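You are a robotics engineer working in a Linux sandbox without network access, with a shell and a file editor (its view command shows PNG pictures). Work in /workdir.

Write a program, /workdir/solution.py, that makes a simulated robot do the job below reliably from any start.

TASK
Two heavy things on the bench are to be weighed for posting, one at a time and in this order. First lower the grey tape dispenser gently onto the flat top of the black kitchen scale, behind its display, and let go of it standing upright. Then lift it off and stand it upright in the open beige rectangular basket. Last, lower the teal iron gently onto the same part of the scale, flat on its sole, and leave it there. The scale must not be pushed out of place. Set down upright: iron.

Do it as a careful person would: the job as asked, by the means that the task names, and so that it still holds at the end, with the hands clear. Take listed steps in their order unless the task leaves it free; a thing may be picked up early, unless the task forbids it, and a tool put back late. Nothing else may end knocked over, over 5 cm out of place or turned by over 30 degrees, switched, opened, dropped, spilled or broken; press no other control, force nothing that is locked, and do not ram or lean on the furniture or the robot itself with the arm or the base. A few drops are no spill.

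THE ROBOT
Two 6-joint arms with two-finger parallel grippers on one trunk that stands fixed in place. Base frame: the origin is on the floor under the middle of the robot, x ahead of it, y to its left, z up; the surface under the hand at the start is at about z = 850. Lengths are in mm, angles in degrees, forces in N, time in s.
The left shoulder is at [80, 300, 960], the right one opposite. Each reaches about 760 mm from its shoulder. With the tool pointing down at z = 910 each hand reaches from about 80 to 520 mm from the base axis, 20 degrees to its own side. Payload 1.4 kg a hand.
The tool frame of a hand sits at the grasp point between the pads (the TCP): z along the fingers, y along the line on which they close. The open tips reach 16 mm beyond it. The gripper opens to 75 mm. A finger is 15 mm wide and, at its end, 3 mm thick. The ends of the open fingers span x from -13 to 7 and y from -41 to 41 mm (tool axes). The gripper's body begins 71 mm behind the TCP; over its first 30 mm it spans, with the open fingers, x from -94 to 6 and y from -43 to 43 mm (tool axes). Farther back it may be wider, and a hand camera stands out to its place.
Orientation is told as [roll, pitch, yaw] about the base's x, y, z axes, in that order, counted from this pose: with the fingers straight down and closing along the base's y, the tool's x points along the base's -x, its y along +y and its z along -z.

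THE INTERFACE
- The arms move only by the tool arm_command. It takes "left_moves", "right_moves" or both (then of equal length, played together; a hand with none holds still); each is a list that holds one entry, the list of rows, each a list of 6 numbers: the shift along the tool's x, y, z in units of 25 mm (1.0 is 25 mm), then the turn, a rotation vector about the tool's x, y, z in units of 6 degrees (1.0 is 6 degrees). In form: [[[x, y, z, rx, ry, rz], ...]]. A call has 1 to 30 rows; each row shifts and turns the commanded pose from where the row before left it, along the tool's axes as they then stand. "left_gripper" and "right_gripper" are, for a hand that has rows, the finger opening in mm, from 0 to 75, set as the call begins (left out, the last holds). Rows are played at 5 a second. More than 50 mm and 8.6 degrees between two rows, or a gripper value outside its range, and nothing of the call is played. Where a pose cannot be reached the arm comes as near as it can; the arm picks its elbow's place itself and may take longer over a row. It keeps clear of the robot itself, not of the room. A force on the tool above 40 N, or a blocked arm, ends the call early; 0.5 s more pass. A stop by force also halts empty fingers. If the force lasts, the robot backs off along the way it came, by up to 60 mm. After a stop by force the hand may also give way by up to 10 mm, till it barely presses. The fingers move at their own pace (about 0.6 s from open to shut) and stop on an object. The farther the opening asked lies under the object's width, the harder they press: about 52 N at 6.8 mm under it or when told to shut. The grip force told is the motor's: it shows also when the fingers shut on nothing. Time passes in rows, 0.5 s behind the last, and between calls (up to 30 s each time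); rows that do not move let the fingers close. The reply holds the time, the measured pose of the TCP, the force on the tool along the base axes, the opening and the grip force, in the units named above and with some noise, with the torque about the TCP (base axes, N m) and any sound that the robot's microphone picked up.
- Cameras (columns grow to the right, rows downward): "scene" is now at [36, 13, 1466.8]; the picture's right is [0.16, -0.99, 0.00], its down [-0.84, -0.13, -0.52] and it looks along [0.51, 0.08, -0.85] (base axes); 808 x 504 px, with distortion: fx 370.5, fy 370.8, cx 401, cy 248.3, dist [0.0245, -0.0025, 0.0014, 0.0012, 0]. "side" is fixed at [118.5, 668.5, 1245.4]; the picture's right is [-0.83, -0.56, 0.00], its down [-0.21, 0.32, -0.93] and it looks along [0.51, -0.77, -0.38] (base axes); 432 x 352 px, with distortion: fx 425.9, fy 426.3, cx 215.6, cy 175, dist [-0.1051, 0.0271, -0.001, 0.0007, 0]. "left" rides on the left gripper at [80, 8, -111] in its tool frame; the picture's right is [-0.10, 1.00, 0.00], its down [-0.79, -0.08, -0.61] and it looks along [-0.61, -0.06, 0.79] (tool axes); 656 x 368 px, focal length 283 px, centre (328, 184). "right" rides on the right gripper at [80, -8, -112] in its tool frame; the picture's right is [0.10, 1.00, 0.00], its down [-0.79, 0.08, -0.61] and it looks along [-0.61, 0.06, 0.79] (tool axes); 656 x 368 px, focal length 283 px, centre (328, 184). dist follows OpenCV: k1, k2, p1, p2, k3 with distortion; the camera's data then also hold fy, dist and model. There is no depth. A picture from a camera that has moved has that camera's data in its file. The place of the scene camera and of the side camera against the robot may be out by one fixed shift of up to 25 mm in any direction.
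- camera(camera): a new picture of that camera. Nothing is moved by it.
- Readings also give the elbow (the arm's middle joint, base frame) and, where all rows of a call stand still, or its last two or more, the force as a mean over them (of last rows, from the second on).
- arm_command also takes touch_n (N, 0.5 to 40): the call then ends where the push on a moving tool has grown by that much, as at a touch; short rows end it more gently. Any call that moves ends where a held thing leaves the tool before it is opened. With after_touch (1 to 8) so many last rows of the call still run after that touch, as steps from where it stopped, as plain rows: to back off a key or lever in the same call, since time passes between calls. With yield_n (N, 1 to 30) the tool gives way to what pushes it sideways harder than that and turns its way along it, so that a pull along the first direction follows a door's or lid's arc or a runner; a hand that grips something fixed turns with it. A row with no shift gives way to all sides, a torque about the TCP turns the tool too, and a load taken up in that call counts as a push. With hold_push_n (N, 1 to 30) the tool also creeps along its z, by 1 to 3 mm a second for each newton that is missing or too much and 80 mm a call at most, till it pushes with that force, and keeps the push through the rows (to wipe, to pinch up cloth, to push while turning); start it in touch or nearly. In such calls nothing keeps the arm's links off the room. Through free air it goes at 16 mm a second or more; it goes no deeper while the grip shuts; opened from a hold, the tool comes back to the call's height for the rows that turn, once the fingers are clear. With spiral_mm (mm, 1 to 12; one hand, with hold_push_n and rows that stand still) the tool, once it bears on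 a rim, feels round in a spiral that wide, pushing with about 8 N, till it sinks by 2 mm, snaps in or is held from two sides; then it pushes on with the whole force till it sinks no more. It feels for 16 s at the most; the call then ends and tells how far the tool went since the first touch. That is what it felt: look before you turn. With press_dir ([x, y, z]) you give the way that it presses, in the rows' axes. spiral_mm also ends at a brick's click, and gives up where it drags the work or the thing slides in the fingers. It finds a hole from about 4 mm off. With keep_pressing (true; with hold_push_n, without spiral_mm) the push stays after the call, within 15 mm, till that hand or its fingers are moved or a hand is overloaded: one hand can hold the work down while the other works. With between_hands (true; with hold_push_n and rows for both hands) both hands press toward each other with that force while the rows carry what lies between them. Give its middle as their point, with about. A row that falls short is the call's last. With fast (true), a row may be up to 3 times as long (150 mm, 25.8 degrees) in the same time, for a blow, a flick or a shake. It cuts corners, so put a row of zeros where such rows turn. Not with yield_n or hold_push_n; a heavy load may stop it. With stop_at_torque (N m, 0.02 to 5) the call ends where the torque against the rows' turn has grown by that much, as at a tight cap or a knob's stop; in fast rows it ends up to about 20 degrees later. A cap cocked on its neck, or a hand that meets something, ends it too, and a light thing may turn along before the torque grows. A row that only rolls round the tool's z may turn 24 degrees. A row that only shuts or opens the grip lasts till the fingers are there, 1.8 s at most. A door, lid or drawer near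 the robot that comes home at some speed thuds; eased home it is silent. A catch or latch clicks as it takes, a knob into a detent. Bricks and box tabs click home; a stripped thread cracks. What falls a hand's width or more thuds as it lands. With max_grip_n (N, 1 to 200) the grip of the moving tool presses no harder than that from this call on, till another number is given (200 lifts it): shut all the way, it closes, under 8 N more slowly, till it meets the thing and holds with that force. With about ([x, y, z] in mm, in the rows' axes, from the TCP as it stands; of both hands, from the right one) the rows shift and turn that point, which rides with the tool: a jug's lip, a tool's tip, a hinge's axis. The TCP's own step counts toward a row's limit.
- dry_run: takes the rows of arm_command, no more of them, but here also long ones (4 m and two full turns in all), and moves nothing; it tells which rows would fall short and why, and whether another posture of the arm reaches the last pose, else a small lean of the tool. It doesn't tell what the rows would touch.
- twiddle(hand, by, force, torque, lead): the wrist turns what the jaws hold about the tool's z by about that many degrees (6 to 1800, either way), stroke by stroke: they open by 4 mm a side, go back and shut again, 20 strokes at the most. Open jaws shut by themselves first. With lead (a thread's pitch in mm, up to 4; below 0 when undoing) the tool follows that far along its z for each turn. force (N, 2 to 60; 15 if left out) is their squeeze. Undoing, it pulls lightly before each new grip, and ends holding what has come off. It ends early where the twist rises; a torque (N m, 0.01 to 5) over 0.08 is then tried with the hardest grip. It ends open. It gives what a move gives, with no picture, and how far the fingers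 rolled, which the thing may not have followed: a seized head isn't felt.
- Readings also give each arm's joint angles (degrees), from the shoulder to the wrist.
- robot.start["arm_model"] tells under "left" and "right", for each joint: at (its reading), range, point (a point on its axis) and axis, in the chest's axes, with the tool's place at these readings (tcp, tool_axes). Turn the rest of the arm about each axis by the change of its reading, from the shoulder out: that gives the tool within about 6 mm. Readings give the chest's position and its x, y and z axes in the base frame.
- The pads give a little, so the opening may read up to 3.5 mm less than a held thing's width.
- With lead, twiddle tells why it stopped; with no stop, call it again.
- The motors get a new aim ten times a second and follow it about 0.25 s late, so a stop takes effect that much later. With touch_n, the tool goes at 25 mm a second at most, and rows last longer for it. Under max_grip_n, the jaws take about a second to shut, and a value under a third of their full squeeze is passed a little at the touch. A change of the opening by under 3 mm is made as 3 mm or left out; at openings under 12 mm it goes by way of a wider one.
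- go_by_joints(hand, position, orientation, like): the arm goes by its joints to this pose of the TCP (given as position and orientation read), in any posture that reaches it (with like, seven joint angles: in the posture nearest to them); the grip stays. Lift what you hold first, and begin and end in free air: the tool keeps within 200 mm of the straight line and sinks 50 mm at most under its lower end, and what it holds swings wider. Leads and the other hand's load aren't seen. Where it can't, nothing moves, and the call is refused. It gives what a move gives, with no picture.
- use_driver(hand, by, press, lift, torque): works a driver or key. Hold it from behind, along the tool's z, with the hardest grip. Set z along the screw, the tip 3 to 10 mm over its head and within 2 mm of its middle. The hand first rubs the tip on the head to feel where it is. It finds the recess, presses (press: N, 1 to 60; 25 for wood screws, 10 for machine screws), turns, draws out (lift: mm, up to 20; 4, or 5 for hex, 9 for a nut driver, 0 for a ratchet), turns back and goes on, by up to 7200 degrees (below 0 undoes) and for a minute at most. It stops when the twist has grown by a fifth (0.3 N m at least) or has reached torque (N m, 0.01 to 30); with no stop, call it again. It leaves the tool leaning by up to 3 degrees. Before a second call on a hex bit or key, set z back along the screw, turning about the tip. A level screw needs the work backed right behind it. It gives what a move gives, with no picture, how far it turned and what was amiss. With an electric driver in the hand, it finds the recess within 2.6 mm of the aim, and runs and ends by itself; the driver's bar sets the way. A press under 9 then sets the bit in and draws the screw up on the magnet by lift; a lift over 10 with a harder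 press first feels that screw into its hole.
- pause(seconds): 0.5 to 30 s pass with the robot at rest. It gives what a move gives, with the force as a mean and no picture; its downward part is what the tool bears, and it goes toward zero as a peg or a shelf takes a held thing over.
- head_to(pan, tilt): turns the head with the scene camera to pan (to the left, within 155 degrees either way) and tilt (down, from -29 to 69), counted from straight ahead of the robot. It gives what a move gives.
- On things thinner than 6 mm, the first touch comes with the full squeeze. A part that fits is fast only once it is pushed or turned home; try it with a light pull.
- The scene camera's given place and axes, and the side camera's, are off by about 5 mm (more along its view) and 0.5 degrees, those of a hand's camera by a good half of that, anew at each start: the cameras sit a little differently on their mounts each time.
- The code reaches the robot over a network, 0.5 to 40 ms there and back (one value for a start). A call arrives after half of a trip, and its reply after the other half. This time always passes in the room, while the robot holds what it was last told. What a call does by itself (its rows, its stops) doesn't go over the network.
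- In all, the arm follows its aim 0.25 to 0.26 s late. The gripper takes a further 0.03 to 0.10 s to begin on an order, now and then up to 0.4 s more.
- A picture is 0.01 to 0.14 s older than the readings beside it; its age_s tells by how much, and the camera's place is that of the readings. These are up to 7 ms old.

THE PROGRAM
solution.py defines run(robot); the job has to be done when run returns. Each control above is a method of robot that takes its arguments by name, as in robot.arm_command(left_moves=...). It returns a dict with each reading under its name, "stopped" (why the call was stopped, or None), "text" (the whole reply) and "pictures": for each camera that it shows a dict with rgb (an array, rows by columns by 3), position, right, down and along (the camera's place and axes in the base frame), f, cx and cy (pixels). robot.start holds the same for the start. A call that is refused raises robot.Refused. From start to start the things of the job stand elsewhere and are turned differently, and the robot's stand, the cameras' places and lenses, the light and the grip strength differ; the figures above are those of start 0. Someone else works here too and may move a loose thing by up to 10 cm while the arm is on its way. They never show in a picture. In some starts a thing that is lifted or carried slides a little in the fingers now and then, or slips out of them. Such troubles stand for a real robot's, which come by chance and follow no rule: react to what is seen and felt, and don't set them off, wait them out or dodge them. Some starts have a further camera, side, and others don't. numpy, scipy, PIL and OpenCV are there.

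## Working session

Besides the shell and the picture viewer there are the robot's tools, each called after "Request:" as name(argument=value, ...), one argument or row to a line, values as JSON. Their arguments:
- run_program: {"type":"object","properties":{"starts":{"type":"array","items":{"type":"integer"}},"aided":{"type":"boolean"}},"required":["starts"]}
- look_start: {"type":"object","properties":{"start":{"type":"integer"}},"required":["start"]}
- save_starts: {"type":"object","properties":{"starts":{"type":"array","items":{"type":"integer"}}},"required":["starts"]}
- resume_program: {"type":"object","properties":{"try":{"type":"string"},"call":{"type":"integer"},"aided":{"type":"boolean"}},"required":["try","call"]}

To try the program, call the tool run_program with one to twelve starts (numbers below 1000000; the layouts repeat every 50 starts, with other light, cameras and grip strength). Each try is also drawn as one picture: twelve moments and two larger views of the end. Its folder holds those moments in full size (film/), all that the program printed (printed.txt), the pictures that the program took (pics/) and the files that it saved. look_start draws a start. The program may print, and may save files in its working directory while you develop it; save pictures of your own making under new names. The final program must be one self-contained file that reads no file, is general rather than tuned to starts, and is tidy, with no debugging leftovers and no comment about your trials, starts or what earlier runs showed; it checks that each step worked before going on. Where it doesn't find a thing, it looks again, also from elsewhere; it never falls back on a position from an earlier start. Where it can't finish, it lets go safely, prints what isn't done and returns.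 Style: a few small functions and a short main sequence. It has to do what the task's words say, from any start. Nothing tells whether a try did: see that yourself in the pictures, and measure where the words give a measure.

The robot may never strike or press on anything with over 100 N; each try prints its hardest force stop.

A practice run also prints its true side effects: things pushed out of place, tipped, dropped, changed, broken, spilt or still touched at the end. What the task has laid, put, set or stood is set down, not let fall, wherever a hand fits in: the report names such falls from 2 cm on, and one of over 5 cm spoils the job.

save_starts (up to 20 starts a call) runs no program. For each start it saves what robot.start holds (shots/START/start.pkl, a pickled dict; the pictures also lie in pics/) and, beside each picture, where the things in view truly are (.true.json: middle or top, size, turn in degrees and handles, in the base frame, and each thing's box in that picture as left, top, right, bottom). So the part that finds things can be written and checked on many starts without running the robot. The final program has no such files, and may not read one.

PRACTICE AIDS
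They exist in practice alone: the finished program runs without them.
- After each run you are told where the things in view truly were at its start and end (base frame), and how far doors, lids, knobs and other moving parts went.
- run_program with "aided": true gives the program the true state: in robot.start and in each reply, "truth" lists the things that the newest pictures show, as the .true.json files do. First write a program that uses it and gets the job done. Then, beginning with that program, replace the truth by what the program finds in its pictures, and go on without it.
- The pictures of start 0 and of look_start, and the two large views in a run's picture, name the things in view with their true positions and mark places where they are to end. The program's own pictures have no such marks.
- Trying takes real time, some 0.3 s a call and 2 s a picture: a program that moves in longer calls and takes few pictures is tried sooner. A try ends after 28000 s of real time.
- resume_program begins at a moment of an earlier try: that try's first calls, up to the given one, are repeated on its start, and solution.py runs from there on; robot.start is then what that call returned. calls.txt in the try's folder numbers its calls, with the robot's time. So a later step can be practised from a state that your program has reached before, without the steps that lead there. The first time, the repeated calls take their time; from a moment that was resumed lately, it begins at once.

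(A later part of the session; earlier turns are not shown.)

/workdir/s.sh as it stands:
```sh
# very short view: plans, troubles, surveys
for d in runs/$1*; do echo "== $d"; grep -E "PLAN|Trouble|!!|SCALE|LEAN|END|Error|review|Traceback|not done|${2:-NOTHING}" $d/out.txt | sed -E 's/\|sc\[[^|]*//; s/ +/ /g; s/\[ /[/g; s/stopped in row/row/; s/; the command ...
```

```bash
cd /workdir && cat src/arm.py src/job.py src/wrap.py
```

```text
from track import *
# ---------------------------------------------------------------- moving an arm

STIFFNESS = np.array([80, 80, 80, 10, 10, 10]) * 1000.0
FRICTION, FRICTION_PER_MM = np.array([.2, .1, .27, .42, .35, .3]), np.array([0, .0015, .0004, 0, 0, 0])
AIM_LOW = np.maximum(JOINT_LOW, [-999, -999, ELBOW_BEND + 6, -999, -999, -999])
NO_LOAD, MOST_LAG = np.zeros(4), 58


class Trouble(Exception):
    """A step did not work; the message says how."""


def tool_reading(reply, side):
    angles = Rotation.from_euler('xyz', reply[side + '_orientation'], degrees=True)
    return frame(reply[side + '_position'], angles.as_rotvec()) @ DOWN


def paced(poses, step):
    """The poses for each row of each call that goes through `poses`, starting and ending softly, by about `step` mm a row."""
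    gaps = np.array([gap(A, B) for A, B in zip(poses, poses[1:])])
    marks = np.r_[0, np.cumsum((gaps / (step, 1 + step / 7)).max(1) + 1e-6)]
    calls = int(marks[-1] / 17) + 1
    time = np.linspace(0, 1, int(1.4 * marks[-1] / calls) + 6)[1:]
    shares = np.r_[time - np.sin(2 * np.pi * time) / (2 * np.pi), 1]
    indices = np.interp((np.arange(calls)[:, None] + shares) * marks[-1] / calls, marks, np.arange(len(poses))) - 1e-9
    return [[blend(poses[int(i)], poses[int(i) + 1], i % 1) for i in call] for call in indices]


class Arm:
    """An arm with soft joints. Its rows lead the wanted pose by what load and friction will take away."""

    def __init__(self, robot, side, tracker):
        self.robot, self.side, self.tracker = robot, side, tracker
        self.read(robot.start)
        self.aim = tool_at(side, self.joints)
        self.mount = inv(self.aim) @ View(robot.start['pictures'][side]).told
        self.load, self.grip, self.hold, self.woods = NO_LOAD, None, None, []

    def read(self, reply):
        self.joints = joints_for(self.side, tool_reading(reply, self.side))[0]
        self.opening, self.posture = reply[self.side + '_width'], list(reply[self.side + '_joint angles'])
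        return reply['stopped']

    @property
    def holding(self):
        return self.grip is not None and self.opening > 10

    @property
    def pose(self):
        """Where the tool is believed to be."""
        return self.tracker.true_tool(self.side, self.joints)

    def sag(self, q, load):
        """Degrees that each joint gives under a load: a weight (N) and its moment arm times that weight (tool axes)."""
        moment = np.cross(tool_at(self.side, q)[:3, :3] @ load[1:], (0, 0, 1))
        return np.degrees(jacobian(self.side, q).T @ np.r_[0, 0, load[0], moment] / STIFFNESS)

    def check(self, reply):
        """Take in the reply to a move. After a stop, hold the arm where it is."""
        stopped = self.read(reply)
        if self.load.any() and not self.holding:
            stopped = 'the held thing left the tool'
        if stopped:
            self.aim, self.load = tool_at(self.side, self.joints), self.load * ('left the tool' not in stopped)
            self.read(self.aim_at(tool_at(self.side, self.joints + self.sag(self.joints, self.load))))
            raise Trouble(stopped)

    def aim_at(self, T):
        """Command the pose T outright; rows only change the commanded pose."""
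        angles = Rotation.from_matrix((T @ DOWN)[:3, :3]).as_euler('xyz', degrees=True)
        try:
            reply = self.robot.go_by_joints(hand=self.side, position=T[:3, 3].tolist(), orientation=angles.tolist(), like=self.posture)
        except self.robot.Refused:
            reply = self.send(self.rows_through([T])[:30])
        self.aim = T
        return reply

    def rows_through(self, aims):
        way = [self.aim]
        for A, B in zip([self.aim, *aims], aims):
            pieces = int(max(np.array(gap(A, B)) / (49, 8.4))) + 1
            way += [blend(A, B, (piece + 1) / pieces) for piece in range(pieces)]
        return [np.r_[step[:3, 3] / 25, np.degrees(rotvec(step)) / 6].tolist() for step in inv(way[:-1]) @ way[1:]]

    def send(self, rows, **options):
        return self.robot.arm_command(**{self.side + '_moves': [rows]}, **options)

    def play(self, aims, **options):
        """Go through the aims by rows."""
        rows, self.aim = self.rows_through(aims), aims[-1]
        for first in range(0, len(rows), 30):
            self.check(self.send(rows[first:first + 30], **options))

    def stride(self, aims, step):
        """Go through the aims by the joints, about `step` mm at a time."""
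        for aim in aims:
            if aim is aims[-1] or max(np.array(gap(self.aim, aim)) / (step, 1 + step / 7)) > .7:
                self.check(self.aim_at(aim))

    def follow(self, poses, load, step):
        """Go through the wanted poses, while the load changes over to `load`.

        Rows that end with the arm far behind its aim count as blocked, so a load that sags that much goes in short strides."""
        last = self.joints
        lead = joints_for(self.side, self.aim)[0] - last - self.sag(last, self.load)
        aims = []
        for share, T in zip(np.arange(1, len(poses) + 1) / len(poses), poses):
            q = joints_for(self.side, reachable(self.side, T))[0] - np.degrees(self.tracker.errors[self.side])
            friction = FRICTION + FRICTION_PER_MM * np.hypot(*(T[:2, 3] - BASES[self.side][:2]))
            lead = np.clip(lead + 3 * (q - last), np.minimum(lead, -friction), np.maximum(lead, friction))
            aims.append(tool_at(self.side, np.clip(q + lead + self.sag(q, self.load + share * (load - self.load)), AIM_LOW, JOINT_HIGH)))
            last = q
        self.load = load
        if load.any() and gap(aims[-1], tool_at(self.side, last))[0] > MOST_LAG:
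            self.stride(aims, step)
        else:
            self.play(aims)

    def move(self, *poses, step):
        for call in paced([self.pose, *poses], step):
            self.follow(call, self.load, step)

    def reach(self, *poses, step):
        """Move, and make up for what the arm falls behind."""
        self.move(*poses, step=step)
        for _ in range(2):
            if max(np.array(gap(self.pose, poses[-1])) / (1.5, 1)) > 1:
                self.move(poses[-1], step=step)

    def bear(self, load, rows):
        """Take up a load, or hand it over to a support, without moving."""
        self.follow([self.pose] * rows, load, 20)

    def relax(self):
        """Stop pushing on whatever the tool touches."""
        self.load = NO_LOAD
        self.play([blend(self.aim, tool_at(self.side, self.joints), share) for share in (.3, .7, 1)])

    def fingers(self, opening):
        self.play([self.aim] * 3, **{self.side + '_gripper': opening})

    def travel(self, T):
        """Take the empty hand to T by its joints, in an arc over the things on the bench."""
        begin, end = joints_for(self.side, self.pose)[0], joints_for(self.side, T)[0]
        shares = np.linspace(0, 1, 13)[1:, None]
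        ways = [np.array([tool_at(self.side, q) for q in begin + shares * (end - begin) - np.sin(np.pi * shares).clip(0) ** .7 * [0, lift, 0, 0, 0, 0]])
                for lift in (0, 8, 16, 24, 32)]
        room = [min(45, clearance(apply(way[:-1], HAND_POINTS), self.tracker.places).min()) for way in ways]
        self.move(*ways[int(np.argmax(room))], step=40)

    def look(self):
        """A picture from the hand's camera, with the fingers masked."""
        view = View(self.robot.camera(camera=self.side)['pictures'][self.side], self.woods)
        self.joints = view.joints = joints_for(self.side, view.told @ inv(self.mount))[0]
        view.camera = self.side
        view.hide(finger_parts(self.opening), view.told @ inv(self.mount), 8)
        view.robot_mask = view.hidden.copy()
        self.tracker.loosen(self.side, JOINT_PLAY)
        return view

    def parts(self):
        """The arm's shape in the base frame."""
        frames = link_frames(self.side, self.joints)
        links = [ball(A[:3, 3], 55) + ball(B[:3, 3], 48) for A, B in zip(frames[1:4], frames[2:5])]
        hand = np.vstack([apply(self.pose, GRIPPER_BODY), ball(frames[4][:3, 3], 45)])
        return [Part('', points) for points in links + [hand] + [apply(self.pose, part.points) for part in finger_parts(self.opening)]]
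from arm import *
# ---------------------------------------------------------------- the job

PARKING = {side: standing(250, 520 * sign, 1080, 50 * sign) @ turn('y', -20) @ DOWN for side, sign in (('left', 1), ('right', -1))}
LOOKOUTS = {side: standing(280, 210 * sign, 1080, -18 * sign) @ turn('y', -17) @ DOWN for side, sign in (('left', 1), ('right', -1))}
HEAD_POSES = ((-5, 50), (15, 42), (-28, 55))
STEPS = (('dispenser', ['scale', 'basket']), ('dispenser', ['basket']), ('iron', ['scale']))


def report(trouble):
    print(f'Trouble: {trouble}.')


def park(arm):
    """Rise straight out from between the things, and go aside."""
    height = arm.pose[2, 3]
    if height < 1050:
        arm.move(*(lifted(arm.side, arm.pose, z - height, range(0, 41, 5)) for z in (max(height, 1000), 1050)), step=20)
    arm.travel(PARKING[arm.side])
    arm.check(arm.aim_at(PARKING[arm.side]))


def examine(arm, name):
    """Look with the empty hand; the things around the named one show how the hand truly stands."""
    view, tracker = arm.look(), arm.tracker
    tracker.observe_fingers(view, arm.opening)
    seen = {other: tracker.observe(view, other) for other in without(tracker.places, name)}
    before, score = tracker.places[name], .4
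    if name in FOOTPRINTS and not stands_on('basket', name, tracker.places):
        score = tracker.review(view, name, tracker.rivals(name, before))
        print('      review', tracker.reviewed) if tracker.reviewed[3] or score < .7 else 0  # DEBUG
    moved = gap(tracker.places[name], before)[0] > 20 or score < .3
    matched = tracker.observe(view, name) or (seen.get('basket') if stands_on('basket', name, tracker.places) else score > .5)
    note('examine ' + name, tracker, arm, view)  # DEBUG
    if moved or not matched:
        raise Trouble(f'the {name} is not where it was')


def check_hold(arm, name):
    """Look at how the thing sits in the hand; returns how well each of the other things was seen at its place."""
    if not arm.holding:
        raise Trouble(f'the {name} is not in the hand')
    view, tracker = arm.look(), arm.tracker
    before = arm.grip  # DEBUG
    tracker.correct(view)
    arm.hold = arm.hold or Hold(view, SHAPES[name], arm.pose, arm.grip, arm.opening)
    arm.grip = arm.hold.grip_in(view, arm.pose)
    tracker.put(name, arm.pose @ inv(arm.grip), 0)
    seen = {other: tracker.observe(view, other) for other in without(tracker.places, name)}
    tracker.put(name, arm.pose @ inv(arm.grip), 0)
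    tracker.debug = (name, *arm.hold.debug)  # DEBUG
    note('held ' + name, tracker, arm, view, before, seen=seen)  # DEBUG
    return seen


def take(arm, name, grip):
    """Close in on a thing, looking twice, and grip it; returns where it stood."""
    places = arm.tracker.places
    arm.travel(standoff(arm.side, places[name] @ grip, 130, places))
    examine(arm, name)
    arm.move(standoff(arm.side, places[name] @ grip, 60, places), step=20)
    examine(arm, name)
    origin = places[name]
    arm.reach(origin @ grip @ shift(z=-25), origin @ grip, step=10)
    arm.grip = inv(origin) @ arm.pose
    arm.fingers(0)
    check_hold(arm, name)
    return origin


def lift(arm, name, T):
    """Take up the weight of the held thing and raise the tool to T."""
    weight, centre = WEIGHTS[name]
    arm.bear(weight * np.r_[1, apply(inv(arm.grip), [centre])[0]], 4)
    arm.move(T, step=12)
    check_hold(arm, name)


def carry(arm, head, name, support, spot):
    """Lift the held thing, take it over a spot of the support, and make sure that the support is still there."""
    places = arm.tracker.places

    def way():
        return carry_way(arm.side, name, arm.grip, places[name], place_of(support, places) @ spot, without(places, name))
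    lift(arm, name, way()[0])
    poses = way()
    if support == 'basket':
        poses[-1] = basket_entry(arm.side, arm.grip, places[support] @ spot)[0]
    arm.move(*poses, step=25)
    note('over', arm.tracker, arm, goal=poses[-1])  # DEBUG
    if not check_hold(arm, name).get(support, True) and arm.tracker.observe(head.look(), support) == 0:
        raise Trouble(f'the {support} is not where it was')


def enter_basket(arm, name, spot):
    """Bring the held thing down past the rim; if it comes down on the rim, lift it, look and try again."""
    for margin in (0, 7, 14):
        way = basket_entry(arm.side, arm.grip, arm.tracker.places['basket'] @ spot, margin)
        arm.reach(way[0], step=8)
        note('above', arm.tracker, arm, goal=way[0])  # DEBUG
        arm.move(*way[1:], step=7)
        note('in', arm.tracker, arm, goal=way[-1])  # DEBUG
        if arm.pose[2, 3] < way[-1][2, 3] + 8:
            return
        arm.move(way[0], step=8)
        check_hold(arm, name)
    raise Trouble(f'the {name} does not go into the basket')


def lower(arm, T):
    """Lower the tool through the pose T till something stops it, and hand the weight over."""
    for depth in range(6, 120, 8):
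        arm.move(shift(z=-depth) @ T, step=4)
        if arm.pose[2, 3] > T[2, 3] - depth + 3:
            break
    note('touch', arm.tracker, arm, goal=T)  # DEBUG
    arm.bear(NO_LOAD, 10)
    note('borne', arm.tracker, arm, goal=T)  # DEBUG


def deliver(arm, head, name, support, spot):
    """Stand the held thing on a spot of the support (or of the bench)."""
    if support == 'basket' and stands_on(support, name, arm.tracker.places):
        lift(arm, name, shift(z=15) @ arm.pose)
    else:
        carry(arm, head, name, support, spot)
        if support == 'basket':
            enter_basket(arm, name, spot)
    T = drawn_in(arm.side, place_of(support, arm.tracker.places) @ spot @ arm.grip)
    arm.reach(shift(z=10) @ T, step=10)
    note('near', arm.tracker, arm, goal=shift(z=10) @ T)  # DEBUG
    lower(arm, T)
    if not arm.holding:
        raise Trouble(f'the {name} is not in the hand')


def let_go(arm, name):
    """Open the hand, draw it back and park it."""
    tracker = arm.tracker
    arm.relax()
    if arm.grip is not None:
        left = arm.pose @ inv(arm.grip)
        left = resting(name, left, tracker.places)
        tracker.put(name, left, rest_doubt(left))
    note('relaxed', tracker, arm, goal=arm.pose)  # DEBUG
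    arm.grip = arm.hold = None
    arm.fingers(75)
    T = arm.pose
    arm.move(shift(z=6) @ T @ shift(z=-20), shift(z=15) @ standoff(arm.side, T, 60, tracker.places), standoff(arm.side, T, 130, tracker.places), step=15)
    park(arm)


def put_back(arm, head, name, support, spot):
    """After a mishap, return the held thing to its old spot, or set it down where it is if that is inside the basket."""
    check_hold(arm, name)
    if in_basket(shift(z=-25) @ arm.tracker.places[name], arm.tracker.places):
        lower(arm, arm.pose)
    else:
        deliver(arm, head, name, support, spot)


def move_thing(arm, head, name, grip, support, spot):
    """Take a thing to a spot of the support, or back if that fails; returns whether it was the hand that set it down."""
    places = arm.tracker.places
    spot = inv(place_of(support, places)) @ spot
    try:
        origin = take(arm, name, grip)
        source = support_at(origin, places)
        origin = inv(place_of(source, places)) @ origin
        try:
            deliver(arm, head, name, support, spot)
        except Trouble as trouble:
            report(trouble)
            put_back(arm, head, name, source, origin)
    except Trouble as trouble:
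        report(trouble)
        if arm.holding:
            lower(arm, arm.pose)
    finally:
        set_down = arm.holding
        let_go(arm, name)
    return set_down


def plan_leg(arms, name, supports):
    """The arm, the grip, the support and the spot for the next move; a thing that stands awkwardly is first turned on the bench."""
    places = arms['left'].tracker.places

    def route(side, *supports):
        return best_route(side, name, places, [(support, *SPOTS[support](name, places)) for support in supports])
    risk, grip, spot, side = min(((*route(side, *supports), side) for side in arms), key=lambda plan: plan[0])
    arm = arms[side]
    if risk > 1.2 and name == 'dispenser' and not support_at(places[name], places):
        detour = min(((*route(side, None, *supports), side) for side in arms), key=lambda plan: plan[0])
        if detour[0] < risk - .3:
            print('PLAN turn', round(risk, 2), round(detour[0], 2), detour[1][:3, 3], round(180 - lean_of(detour[1])))  # DEBUG
            return arms[detour[3]], detour[1], None, detour[2]
    if supports[0] == 'basket':
        for back in (200, 130):
            arm.travel(standoff(side, shift(z=20) @ spot @ grip, back, places))
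            examine(arm, 'basket')
        risk, grip, spot = route(side, *supports)
    local = inv(places[supports[0]]) @ spot  # DEBUG
    print('PLAN', side, name, supports, round(risk, 2), grip[:3, 3], round(180 - lean_of(grip)), 'spot', local[:2, 3], round(yaw_of(local)))  # DEBUG
    return arm, grip, supports[0], spot


def stands_well(name, support, places):
    local = inv(places[support]) @ places[name]
    return stands_on(support, name, places) and (support == 'basket' or np.hypot(local[0, 3] - PAN_MIDDLE, local[1, 3]) < 25)


def bring(arms, head, name, supports):
    """Stand a thing on the first of the supports, so that it can go on to the others."""
    for _ in range(10):
        try:
            arm, grip, support, spot = plan_leg(arms, name, supports)
            set_down = move_thing(arm, head, name, grip, support, spot)
        except Trouble as trouble:
            report(trouble)
            set_down = False
            for arm in arms.values():
                park(arm)
        head.survey(['scale', 'basket', name])
        if set_down and stands_well(name, supports[0], head.tracker.places):
            return
    raise Trouble(f'the {name} could not be stood on the {supports[0]}')


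class Head:
    """The scene camera."""

    def __init__(self, robot, tracker, arms):
        self.robot, self.tracker, self.arms = robot, tracker, arms

    def look(self):
        """A picture with the arms masked."""
        view = View(self.robot.camera(camera='scene')['pictures']['scene'])
        view.camera = 'scene'
        self.tracker.correct(view)
        view.hide([part for arm in self.arms.values() for part in arm.parts()], np.eye(4), 5)
        view.robot_mask = view.hidden.copy()
        return view

    def views(self):
        """Pictures of the bench: from the head, turned one way after another, and then from each hand."""
        for pan, tilt in HEAD_POSES:
            self.robot.head_to(pan=pan, tilt=tilt)
            yield self.look()
        for arm in self.arms.values():
            arm.travel(LOOKOUTS[arm.side])
            view = arm.look()
            park(arm)
            yield view

    def survey(self, names):
        """Find the things anew, looking again for those that are not found."""
        for view in self.views():
            names = [name for name in names if not self.tracker.find(view, name)]
            note('survey', self.tracker, pose=view.pose)  # DEBUG
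            if not names:
                return
        raise Trouble(f'the {names[0]} was not found')


def check_result(head, scale_before):
    places = head.tracker.places
    head.survey(['dispenser'])
    if not stands_well('dispenser', 'basket', places):
        raise Trouble('the dispenser does not stand in the basket any more')
    if gap(places['scale'], scale_before)[0] > 30:
        raise Trouble('the scale is out of place')


def run(robot):
    tracker = Tracker()
    arms = {side: Arm(robot, side, tracker) for side in BASES}
    head = Head(robot, tracker, arms)
    steps = list(STEPS)
    try:
        for arm in arms.values():
            park(arm)
        head.survey(['scale', 'basket', 'iron', 'dispenser'])
        scale_before = tracker.places['scale']
        while steps:
            bring(arms, head, *steps[0])
            steps.pop(0)
        check_result(head, scale_before)
    except (Trouble, robot.Refused) as trouble:
        report(trouble)
        for name, supports in steps:
            print(f'Not done: {name} to the {supports[0]}.')


# ---- development wrapper
import sys, pickle, traceback
np.set_printoptions(precision=1, suppress=True, linewidth=220)
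_NM = {'scale': 'kitchen scale', 'iron': 'iron', 'dispenser': 'tape dispenser', 'basket': 'scrap basket'}
class _Spy:
    def __init__(s, robot):
        s.robot = robot; s.start = robot.start; s.Refused = robot.Refused; s.log = []; s.truth = {}; s.t = 0; s.keep(robot.start)
    def keep(s, r):
        s.log.append(r); s.t = r.get('t', s.t); s.truth.update({t['name']: t for t in r.get('truth', []) if 'centre' in t})
        odd = [(k, v) for k, v in r.items() if 'sound' in k or 'hear' in k or 'reach' in k or 'micro' in k]
        if r.get('stopped') or odd: print('   !!', s.t, r.get('stopped'), odd)
        return r
    def __getattr__(s, name):
        def call(**kw):
            r = getattr(s.robot, name)(**kw); r['call'] = (name, kw); return s.keep(r)
        return call
def _true(name):
    t = _spy.truth.get(_NM[name])
    return t and standing(t['centre'][0], t['centre'][1], t['foot_top_z'][0], t['yaw'] + 90 * (name == 'scale'))
def note(label, tracker, arm=None, view=None, grip=None, goal=None, seen=None, pose=None):
    o = f'{len(_spy.log) - 1:3d} {_spy.t:5.1f} {label:18s}'
    _spy.log[-1].setdefault('notes', []).append((label, {k: v.copy() for k, v in tracker.places.items()}, view.pose if view else pose, arm and arm.pose))
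    if view is not None: d = tracker.debug; o += f' m{d[1]:.2f} n{d[2]:3d} x{d[4]:4.1f} d{d[3][:3]}'
    if grip is not None:
        g = inv(tracker.places[label.split()[1]]) @ arm.pose; o += f' w{arm.opening:.0f} grip{g[:3, 3]} rot{np.degrees(rotvec(g @ inv(grip)))}'
    if seen is not None: o += ' seen ' + ' '.join(f'{k[:2]}{v:.1f}' for k, v in seen.items() if v is not None)
    if goal is not None: e = offset(arm.pose, goal); o += f' off{e[:3]} {np.degrees(e[3:])}'
    for n in (tracker.places if view is not None or arm is None else []):
        T = _true(n)
        if T is not None and (n in label or arm is None or n == 'scale'):
            o += f' |{n[:2]}{(tracker.places[n] - T)[:3, 3].round().astype(int)}{wrap(yaw_of(tracker.places[n]) - yaw_of(T), 180):.0f}'
            if arm is None and _spy.truth[_NM[n]]['tilt'] + lean_of(tracker.places[n]) > 2: o += f' LEAN{lean_of(tracker.places[n]):.0f}/{_spy.truth[_NM[n]]["tilt"]}'
            if n in label: o += f' z{T[2, 3]:.0f} t{_spy.truth[_NM[n]]["tilt"]}'
    S = _true('scale')
    if S is not None:
        _spy.scale0 = getattr(_spy, 'scale0') if 'scale0' in vars(_spy) else S
        d = gap(S, _spy.scale0)
        if d[0] > 1.5 or d[1] > 1.5: o += f' SCALE{d[0]:.0f}/{d[1]:.0f}'; _spy.scale0 = S
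    print(o)
_run = run
def run(robot):
    global _spy
    sys.stdout = open('out.txt', 'w', buffering=1); _spy = _Spy(robot)
    try: _run(_spy)
    except Exception: traceback.print_exc(file=sys.stdout)
    finally: print('END', _spy.t); pickle.dump(_spy.log, open('log.pkl', 'wb'))
```

```bash
cd /workdir && for s in 63 57 61; do echo == $s; sed -n '/PLAN right iron/,$p' runs/040_start$s/out.txt | sed -E 's/\|sc\[[^|]*//; s/\|ba\[[^|S]*//; s/ +/ /g; s/\[ /[/g' | cut -c1-170; done
```

```text
== 63
PLAN right iron ['scale'] 0.22 [13.6 3. 121.1] 51 spot [18. 0.] -95
107 177.8 examine iron m0.58 n174 x 0.8 d[2.2 0.9 -3.6] |ir[11 -9 0]0 z850 t0
109 181.5 examine iron m0.66 n256 x 1.0 d[-1.8 1.4 0.9] |ir[12 -9 0]0 z850 t0
113 189.3 held iron m0.93 n480 x 0.0 d[0. 0. 0.] w29 grip[14.1 3.9 121.4] rot[-0. 0. -0.] seen |ir[14 -8 1]1 z850 t0
123 196.8 held iron m0.60 n480 x 0.0 d[3. 6.5 1. ] w29 grip[17. 1.7 127. ] rot[-0. 0.9 0.4] seen |ir[11 -8 2]-1 z888 t2
150 217.9 over off[-1. -0.1 -0.5] [0.1 0.3 -0.1]
151 217.9 held iron m0.24 n480 x 0.0 d[-4.5 6. 3.5] w29 grip[17. 1.7 127. ] rot[-0. 0. -0.] seen sc0.8 ba0.5 di0.4 |ir[8 6 3]-1 z889 t4
156 222.3 near off[-2.7 -0.3 0. ] [-0.2 0.7 -0. ]
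161 225.9 touch off[-0.6 -0.3 0.8] [0.1 -0.2 -0.1]
162 228.5 borne off[-5.1 -4.9 -10.5] [-1.2 1.6 -0.6]
163 229.6 relaxed off[0. 0. 0.] [-0. -0. -0.]
170 246.4 survey |ir[8 -3 0]2 |di[9 -2 0]-0
172 251.8 survey |ir[8 -3 0]2 |di[10 -1 0]-0
END 251.8
== 57
PLAN right iron ['scale'] 0.08 [6.1 0.7 126. ] 28 spot [18. -0.] -80
155 256.8 examine iron m0.74 n353 x 7.7 d[-19.5 -6.4 -0.1] |ir[18 0 0]-0 z850 t0
157 260.9 examine iron m0.73 n387 x 7.2 d[-3.6 -5.7 -2.6] |ir[15 -1 0]-0 z850 t0
161 268.6 held iron m0.97 n460 x 0.0 d[0. 0. 0.] w29 grip[6.2 1.3 125.8] rot[0. 0. 0.] seen sc0.9 |ir[-1 -7 -3]1 z850 t0
164 273.7 held iron m0.92 n460 x 0.0 d[0. 0. 0.] w29 grip[6.2 1.3 125.8] rot[0. -0. -0.] seen sc1.0 |ir[-1 -6 2]1 z893 t2
177 284.3 over off[2.9 0.1 1.6] [-0.3 -1.1 -0.1]
178 284.3 held iron m0.70 n460 x 0.0 d[2.5 -0.5 3. ] w29 grip[3.8 1.5 125.2] rot[-0. -2.9 -0.7] seen sc0.8 ba0.5 di0.6 |ir[-2 -8 19]-1 z874 t6
184 289.5 near off[-1.5 -2.7 0.2] [-0.5 0.4 -0.2]
188 292.5 touch off[-0.4 5.1 6.9] [1.6 -0.8 0.1]
189 295.0 borne off[-0.2 3. 2.4] [1.5 -0.1 -0.2]
190 296.1 relaxed off[0. 0. 0.] [0. -0. 0.]
196 309.3 survey |ir[8 0 0]1 |di[22 9 0]-0
198 314.2 survey |ir[8 0 0]1 |di[22 5 0]-0
END 314.2
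== 61
PLAN right iron ['scale'] 0.06 [13.3 -1. 120.6] 41 spot [18. 0.] 90
 94 177.5 examine iron m0.70 n225 x 3.9 d[-4. 3.9 3.4] |ir[6 -7 0]-1 z850 t0
 review ('iron', np.float64(0.67), np.float64(0.67), np.False_, array([0., 0.]))
 96 181.2 examine iron m0.63 n299 x 0.8 d[0.5 2.1 -2. ] |ir[6 -6 0]-1 z850 t0
 99 187.2 held iron m0.94 n482 x 0.0 d[0. 0. 0.] w29 grip[13.1 -0.5 120.7] rot[-0. -0. -0.] seen sc0.9 ba0.4 di0.5 |ir[4 -8 -4]-1 z850 t0
102 192.2 held iron m0.88 n482 x 0.0 d[0. 0. 0.] w29 grip[13.1 -0.5 120.7] rot[-0. -0. 0.] seen sc0.8 ba0.5 di0.7 |ir[3 -8 -1]-1 z896 t1
113 201.5 over off[1.3 -0.2 0.1] [-0.1 -0.4 -0.2]
114 201.5 held iron m0.78 n482 x 0.0 d[-1. -0.5 -0.5] w29 grip[14. -0.6 120.2] rot[0. 0.5 -0.1] seen sc0.9 ba0.8 di0.7 |ir[6 -9 0]-1 z895 t1
120 206.7 near off[-0.4 -0.5 5.3] [-0.1 -0.4 0.1]
124 209.6 touch off[1.4 1.9 -0. ] [0.8 -0.6 -0.1]
125 212.4 borne off[-0.4 1. -4.4] [0.6 0.2 -0.6]
126 213.6 relaxed off[0. 0. 0.] [-0. 0. 0.]
133 230.5 survey |ir[6 -7 0]-2 |di[10 -7 0]-1
135 236.0 survey |ir[6 -7 0]-2 |di[10 -7 0]-0
END 236.0
```

```bash
cd /workdir && cat lg.py; ls runs/040_start63; python lg.py 040_start63 148 172 iron | cut -c1-200
```

```text
import sys; sys.path.insert(0,'src')
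from dev import *
run,a,b=sys.argv[1],int(sys.argv[2]),int(sys.argv[3]); name=NM[sys.argv[4]] if len(sys.argv)>4 else 'tape dispenser'; h='right' if name=='iron' else 'left'
log=pickle.load(open(sorted(glob.glob('runs/'+run+'*'))[0]+'/log.pkl','rb'))
for k in range(a,b+1):
    r=log[k]; t=[t for t in r.get('truth',[]) if t['name']==name and 'centre' in t]; c=r['call']
    o=f"{k:3d} {c[0][:6]} "+(f"rows{len(c[1][h+'_moves'][0]):3d}" if h+'_moves' in c[1] else '       ')
    if 't' in r: o+=f" t{r['t']:6.1f} {r[h+'_position']} {r[h+'_orientation']} w{r[h+'_width']} g{r[h+'_gripper_force']} Fz{r[h+'_ft_force'][2]}"
    if t: t=t[0]; o+=f" | {[int(x) for x in t['centre']]} y{t['yaw']:.0f} t{t['tilt']} z{t['foot_top_z'][0]:.0f}"
    print(o,'STOP' if r.get('stopped') else '')
calls.txt
film
film.png
log.pkl
out.txt
pics
printed.txt
solution.py
148 go_by_         t 216.3 [575.6, -36.9, 1016.3] [-28.3, -44.8, 100.7] w29.0 g54.7 Fz-18.2 | [569, -27, 975] y-101 t4 z890 
149 go_by_         t 217.1 [578.8, -26.3, 1017.0] [-28.6, -45.0, 105.4] w29.0 g55.0 Fz-14.3 | [571, -17, 975] y-96 t4 z889 
150 go_by_         t 217.9 [581.8, -22.3, 1016.4] [-28.5, -44.9, 106.8] w29.0 g55.1 Fz-21.3 | [574, -13, 974] y-95 t4 z889 
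151 camera         | [574, -13, 974] y-95 t4 z889 
152 go_by_         t 219.2 [583.0, -21.5, 1009.7] [-29.2, -45.0, 107.6] w29.0 g55.7 Fz-9.2 | [576, -12, 966] y-95 t4 z880 
153 go_by_         t 220.0 [580.5, -22.5, 1001.6] [-30.0, -44.8, 108.6] w29.0 g54.8 Fz-8.2 | [573, -13, 958] y-94 t4 z872 
154 go_by_         t 220.8 [580.5, -22.5, 1001.4] [-30.0, -44.8, 108.5] w29.0 g55.3 Fz-9.9 | [573, -13, 958] y-94 t4 z872 
155 go_by_         t 221.5 [579.0, -22.8, 1001.8] [-30.3, -45.0, 108.5] w29.0 g54.7 Fz-13.4 | [572, -13, 959] y-94 t5 z871 
156 go_by_         t 222.3 [577.2, -22.6, 1003.2] [-29.4, -44.8, 107.8] w29.0 g55.3 Fz-17.2 | [570, -13, 961] y-94 t4 z874 
157 go_by_         t 223.0 [577.1, -22.8, 1003.7] [-29.6, -44.8, 107.9] w29.0 g54.4 Fz-9.4 | [570, -13, 961] y-94 t4 z875 
158 go_by_         t 223.8 [579.0, -22.3, 994.7] [-30.0, -44.8, 108.2] w29.0 g54.9 Fz-11.7 | [572, -13, 952] y-94 t4 z865 
159 go_by_         t 224.5 [579.7, -22.1, 993.8] [-30.3, -44.8, 108.4] w29.0 g54.8 Fz-8.2 | [573, -13, 951] y-94 t4 z864 
160 go_by_         t 225.2 [579.4, -22.6, 993.7] [-30.7, -44.8, 108.6] w29.0 g55.3 Fz-8.3 | [572, -13, 951] y-94 t5 z864 
161 go_by_         t 225.9 [579.3, -22.6, 993.9] [-30.7, -44.8, 108.6] w29.0 g55.0 Fz-7.7 | [572, -13, 951] y-94 t5 z864 
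162 arm_co rows 10 t 228.5 [574.8, -27.1, 982.7] [-27.8, -44.1, 106.1] w29.0 g54.9 Fz1.6 | [566, -18, 944] y-96 t0 z868 
163 arm_co rows  3 t 229.6 [574.4, -27.1, 982.0] [-27.5, -44.0, 105.9] w29.0 g55.0 Fz-1.1 | [566, -18, 944] y-96 t0 z868 
164 arm_co rows  3 t 231.4 [574.1, -26.6, 982.1] [-27.5, -44.0, 106.0] w74.9 g0.0 Fz-1.3 | [566, -18, 944] y-96 t0 z868 
165 arm_co rows 18 t 235.5 [534.7, -117.9, 1064.5] [-27.3, -44.2, 105.4] w74.9 g0.1 Fz0.8 | [566, -18, 944] y-96 t0 z868 
166 arm_co rows 20 t 240.1 [420.3, -391.4, 1119.6] [-5.3, -38.3, 22.1] w74.9 g0.1 Fz-1.3 | [566, -18, 944] y-96 t0 z868 
167 arm_co rows 20 t 244.6 [250.3, -514.9, 1075.6] [1.0, -18.6, -48.7] w74.9 g0.0 Fz-0.4 | [566, -18, 944] y-96 t0 z868 
168 go_by_         t 245.4 [250.0, -517.8, 1076.1] [0.4, -19.0, -49.4] w74.9 g0.2 Fz-4.8 | [566, -18, 944] y-96 t0 z868 
169 head_t         t 246.4 [249.9, -517.8, 1076.1] [0.4, -19.1, -49.4] w74.9 g0.0 Fz-2.0 | [566, -18, 944] y-96 t0 z868 
170 camera         | [566, -18, 944] y-96 t0 z868 
171 head_t         t 251.8 [249.9, -518.0, 1076.5] [0.4, -19.1, -49.5] w74.9 g0.1 Fz-2.0 | [566, -18, 944] y-96 t0 z868 
172 camera         | [566, -18, 944] y-96 t0 z868 
```

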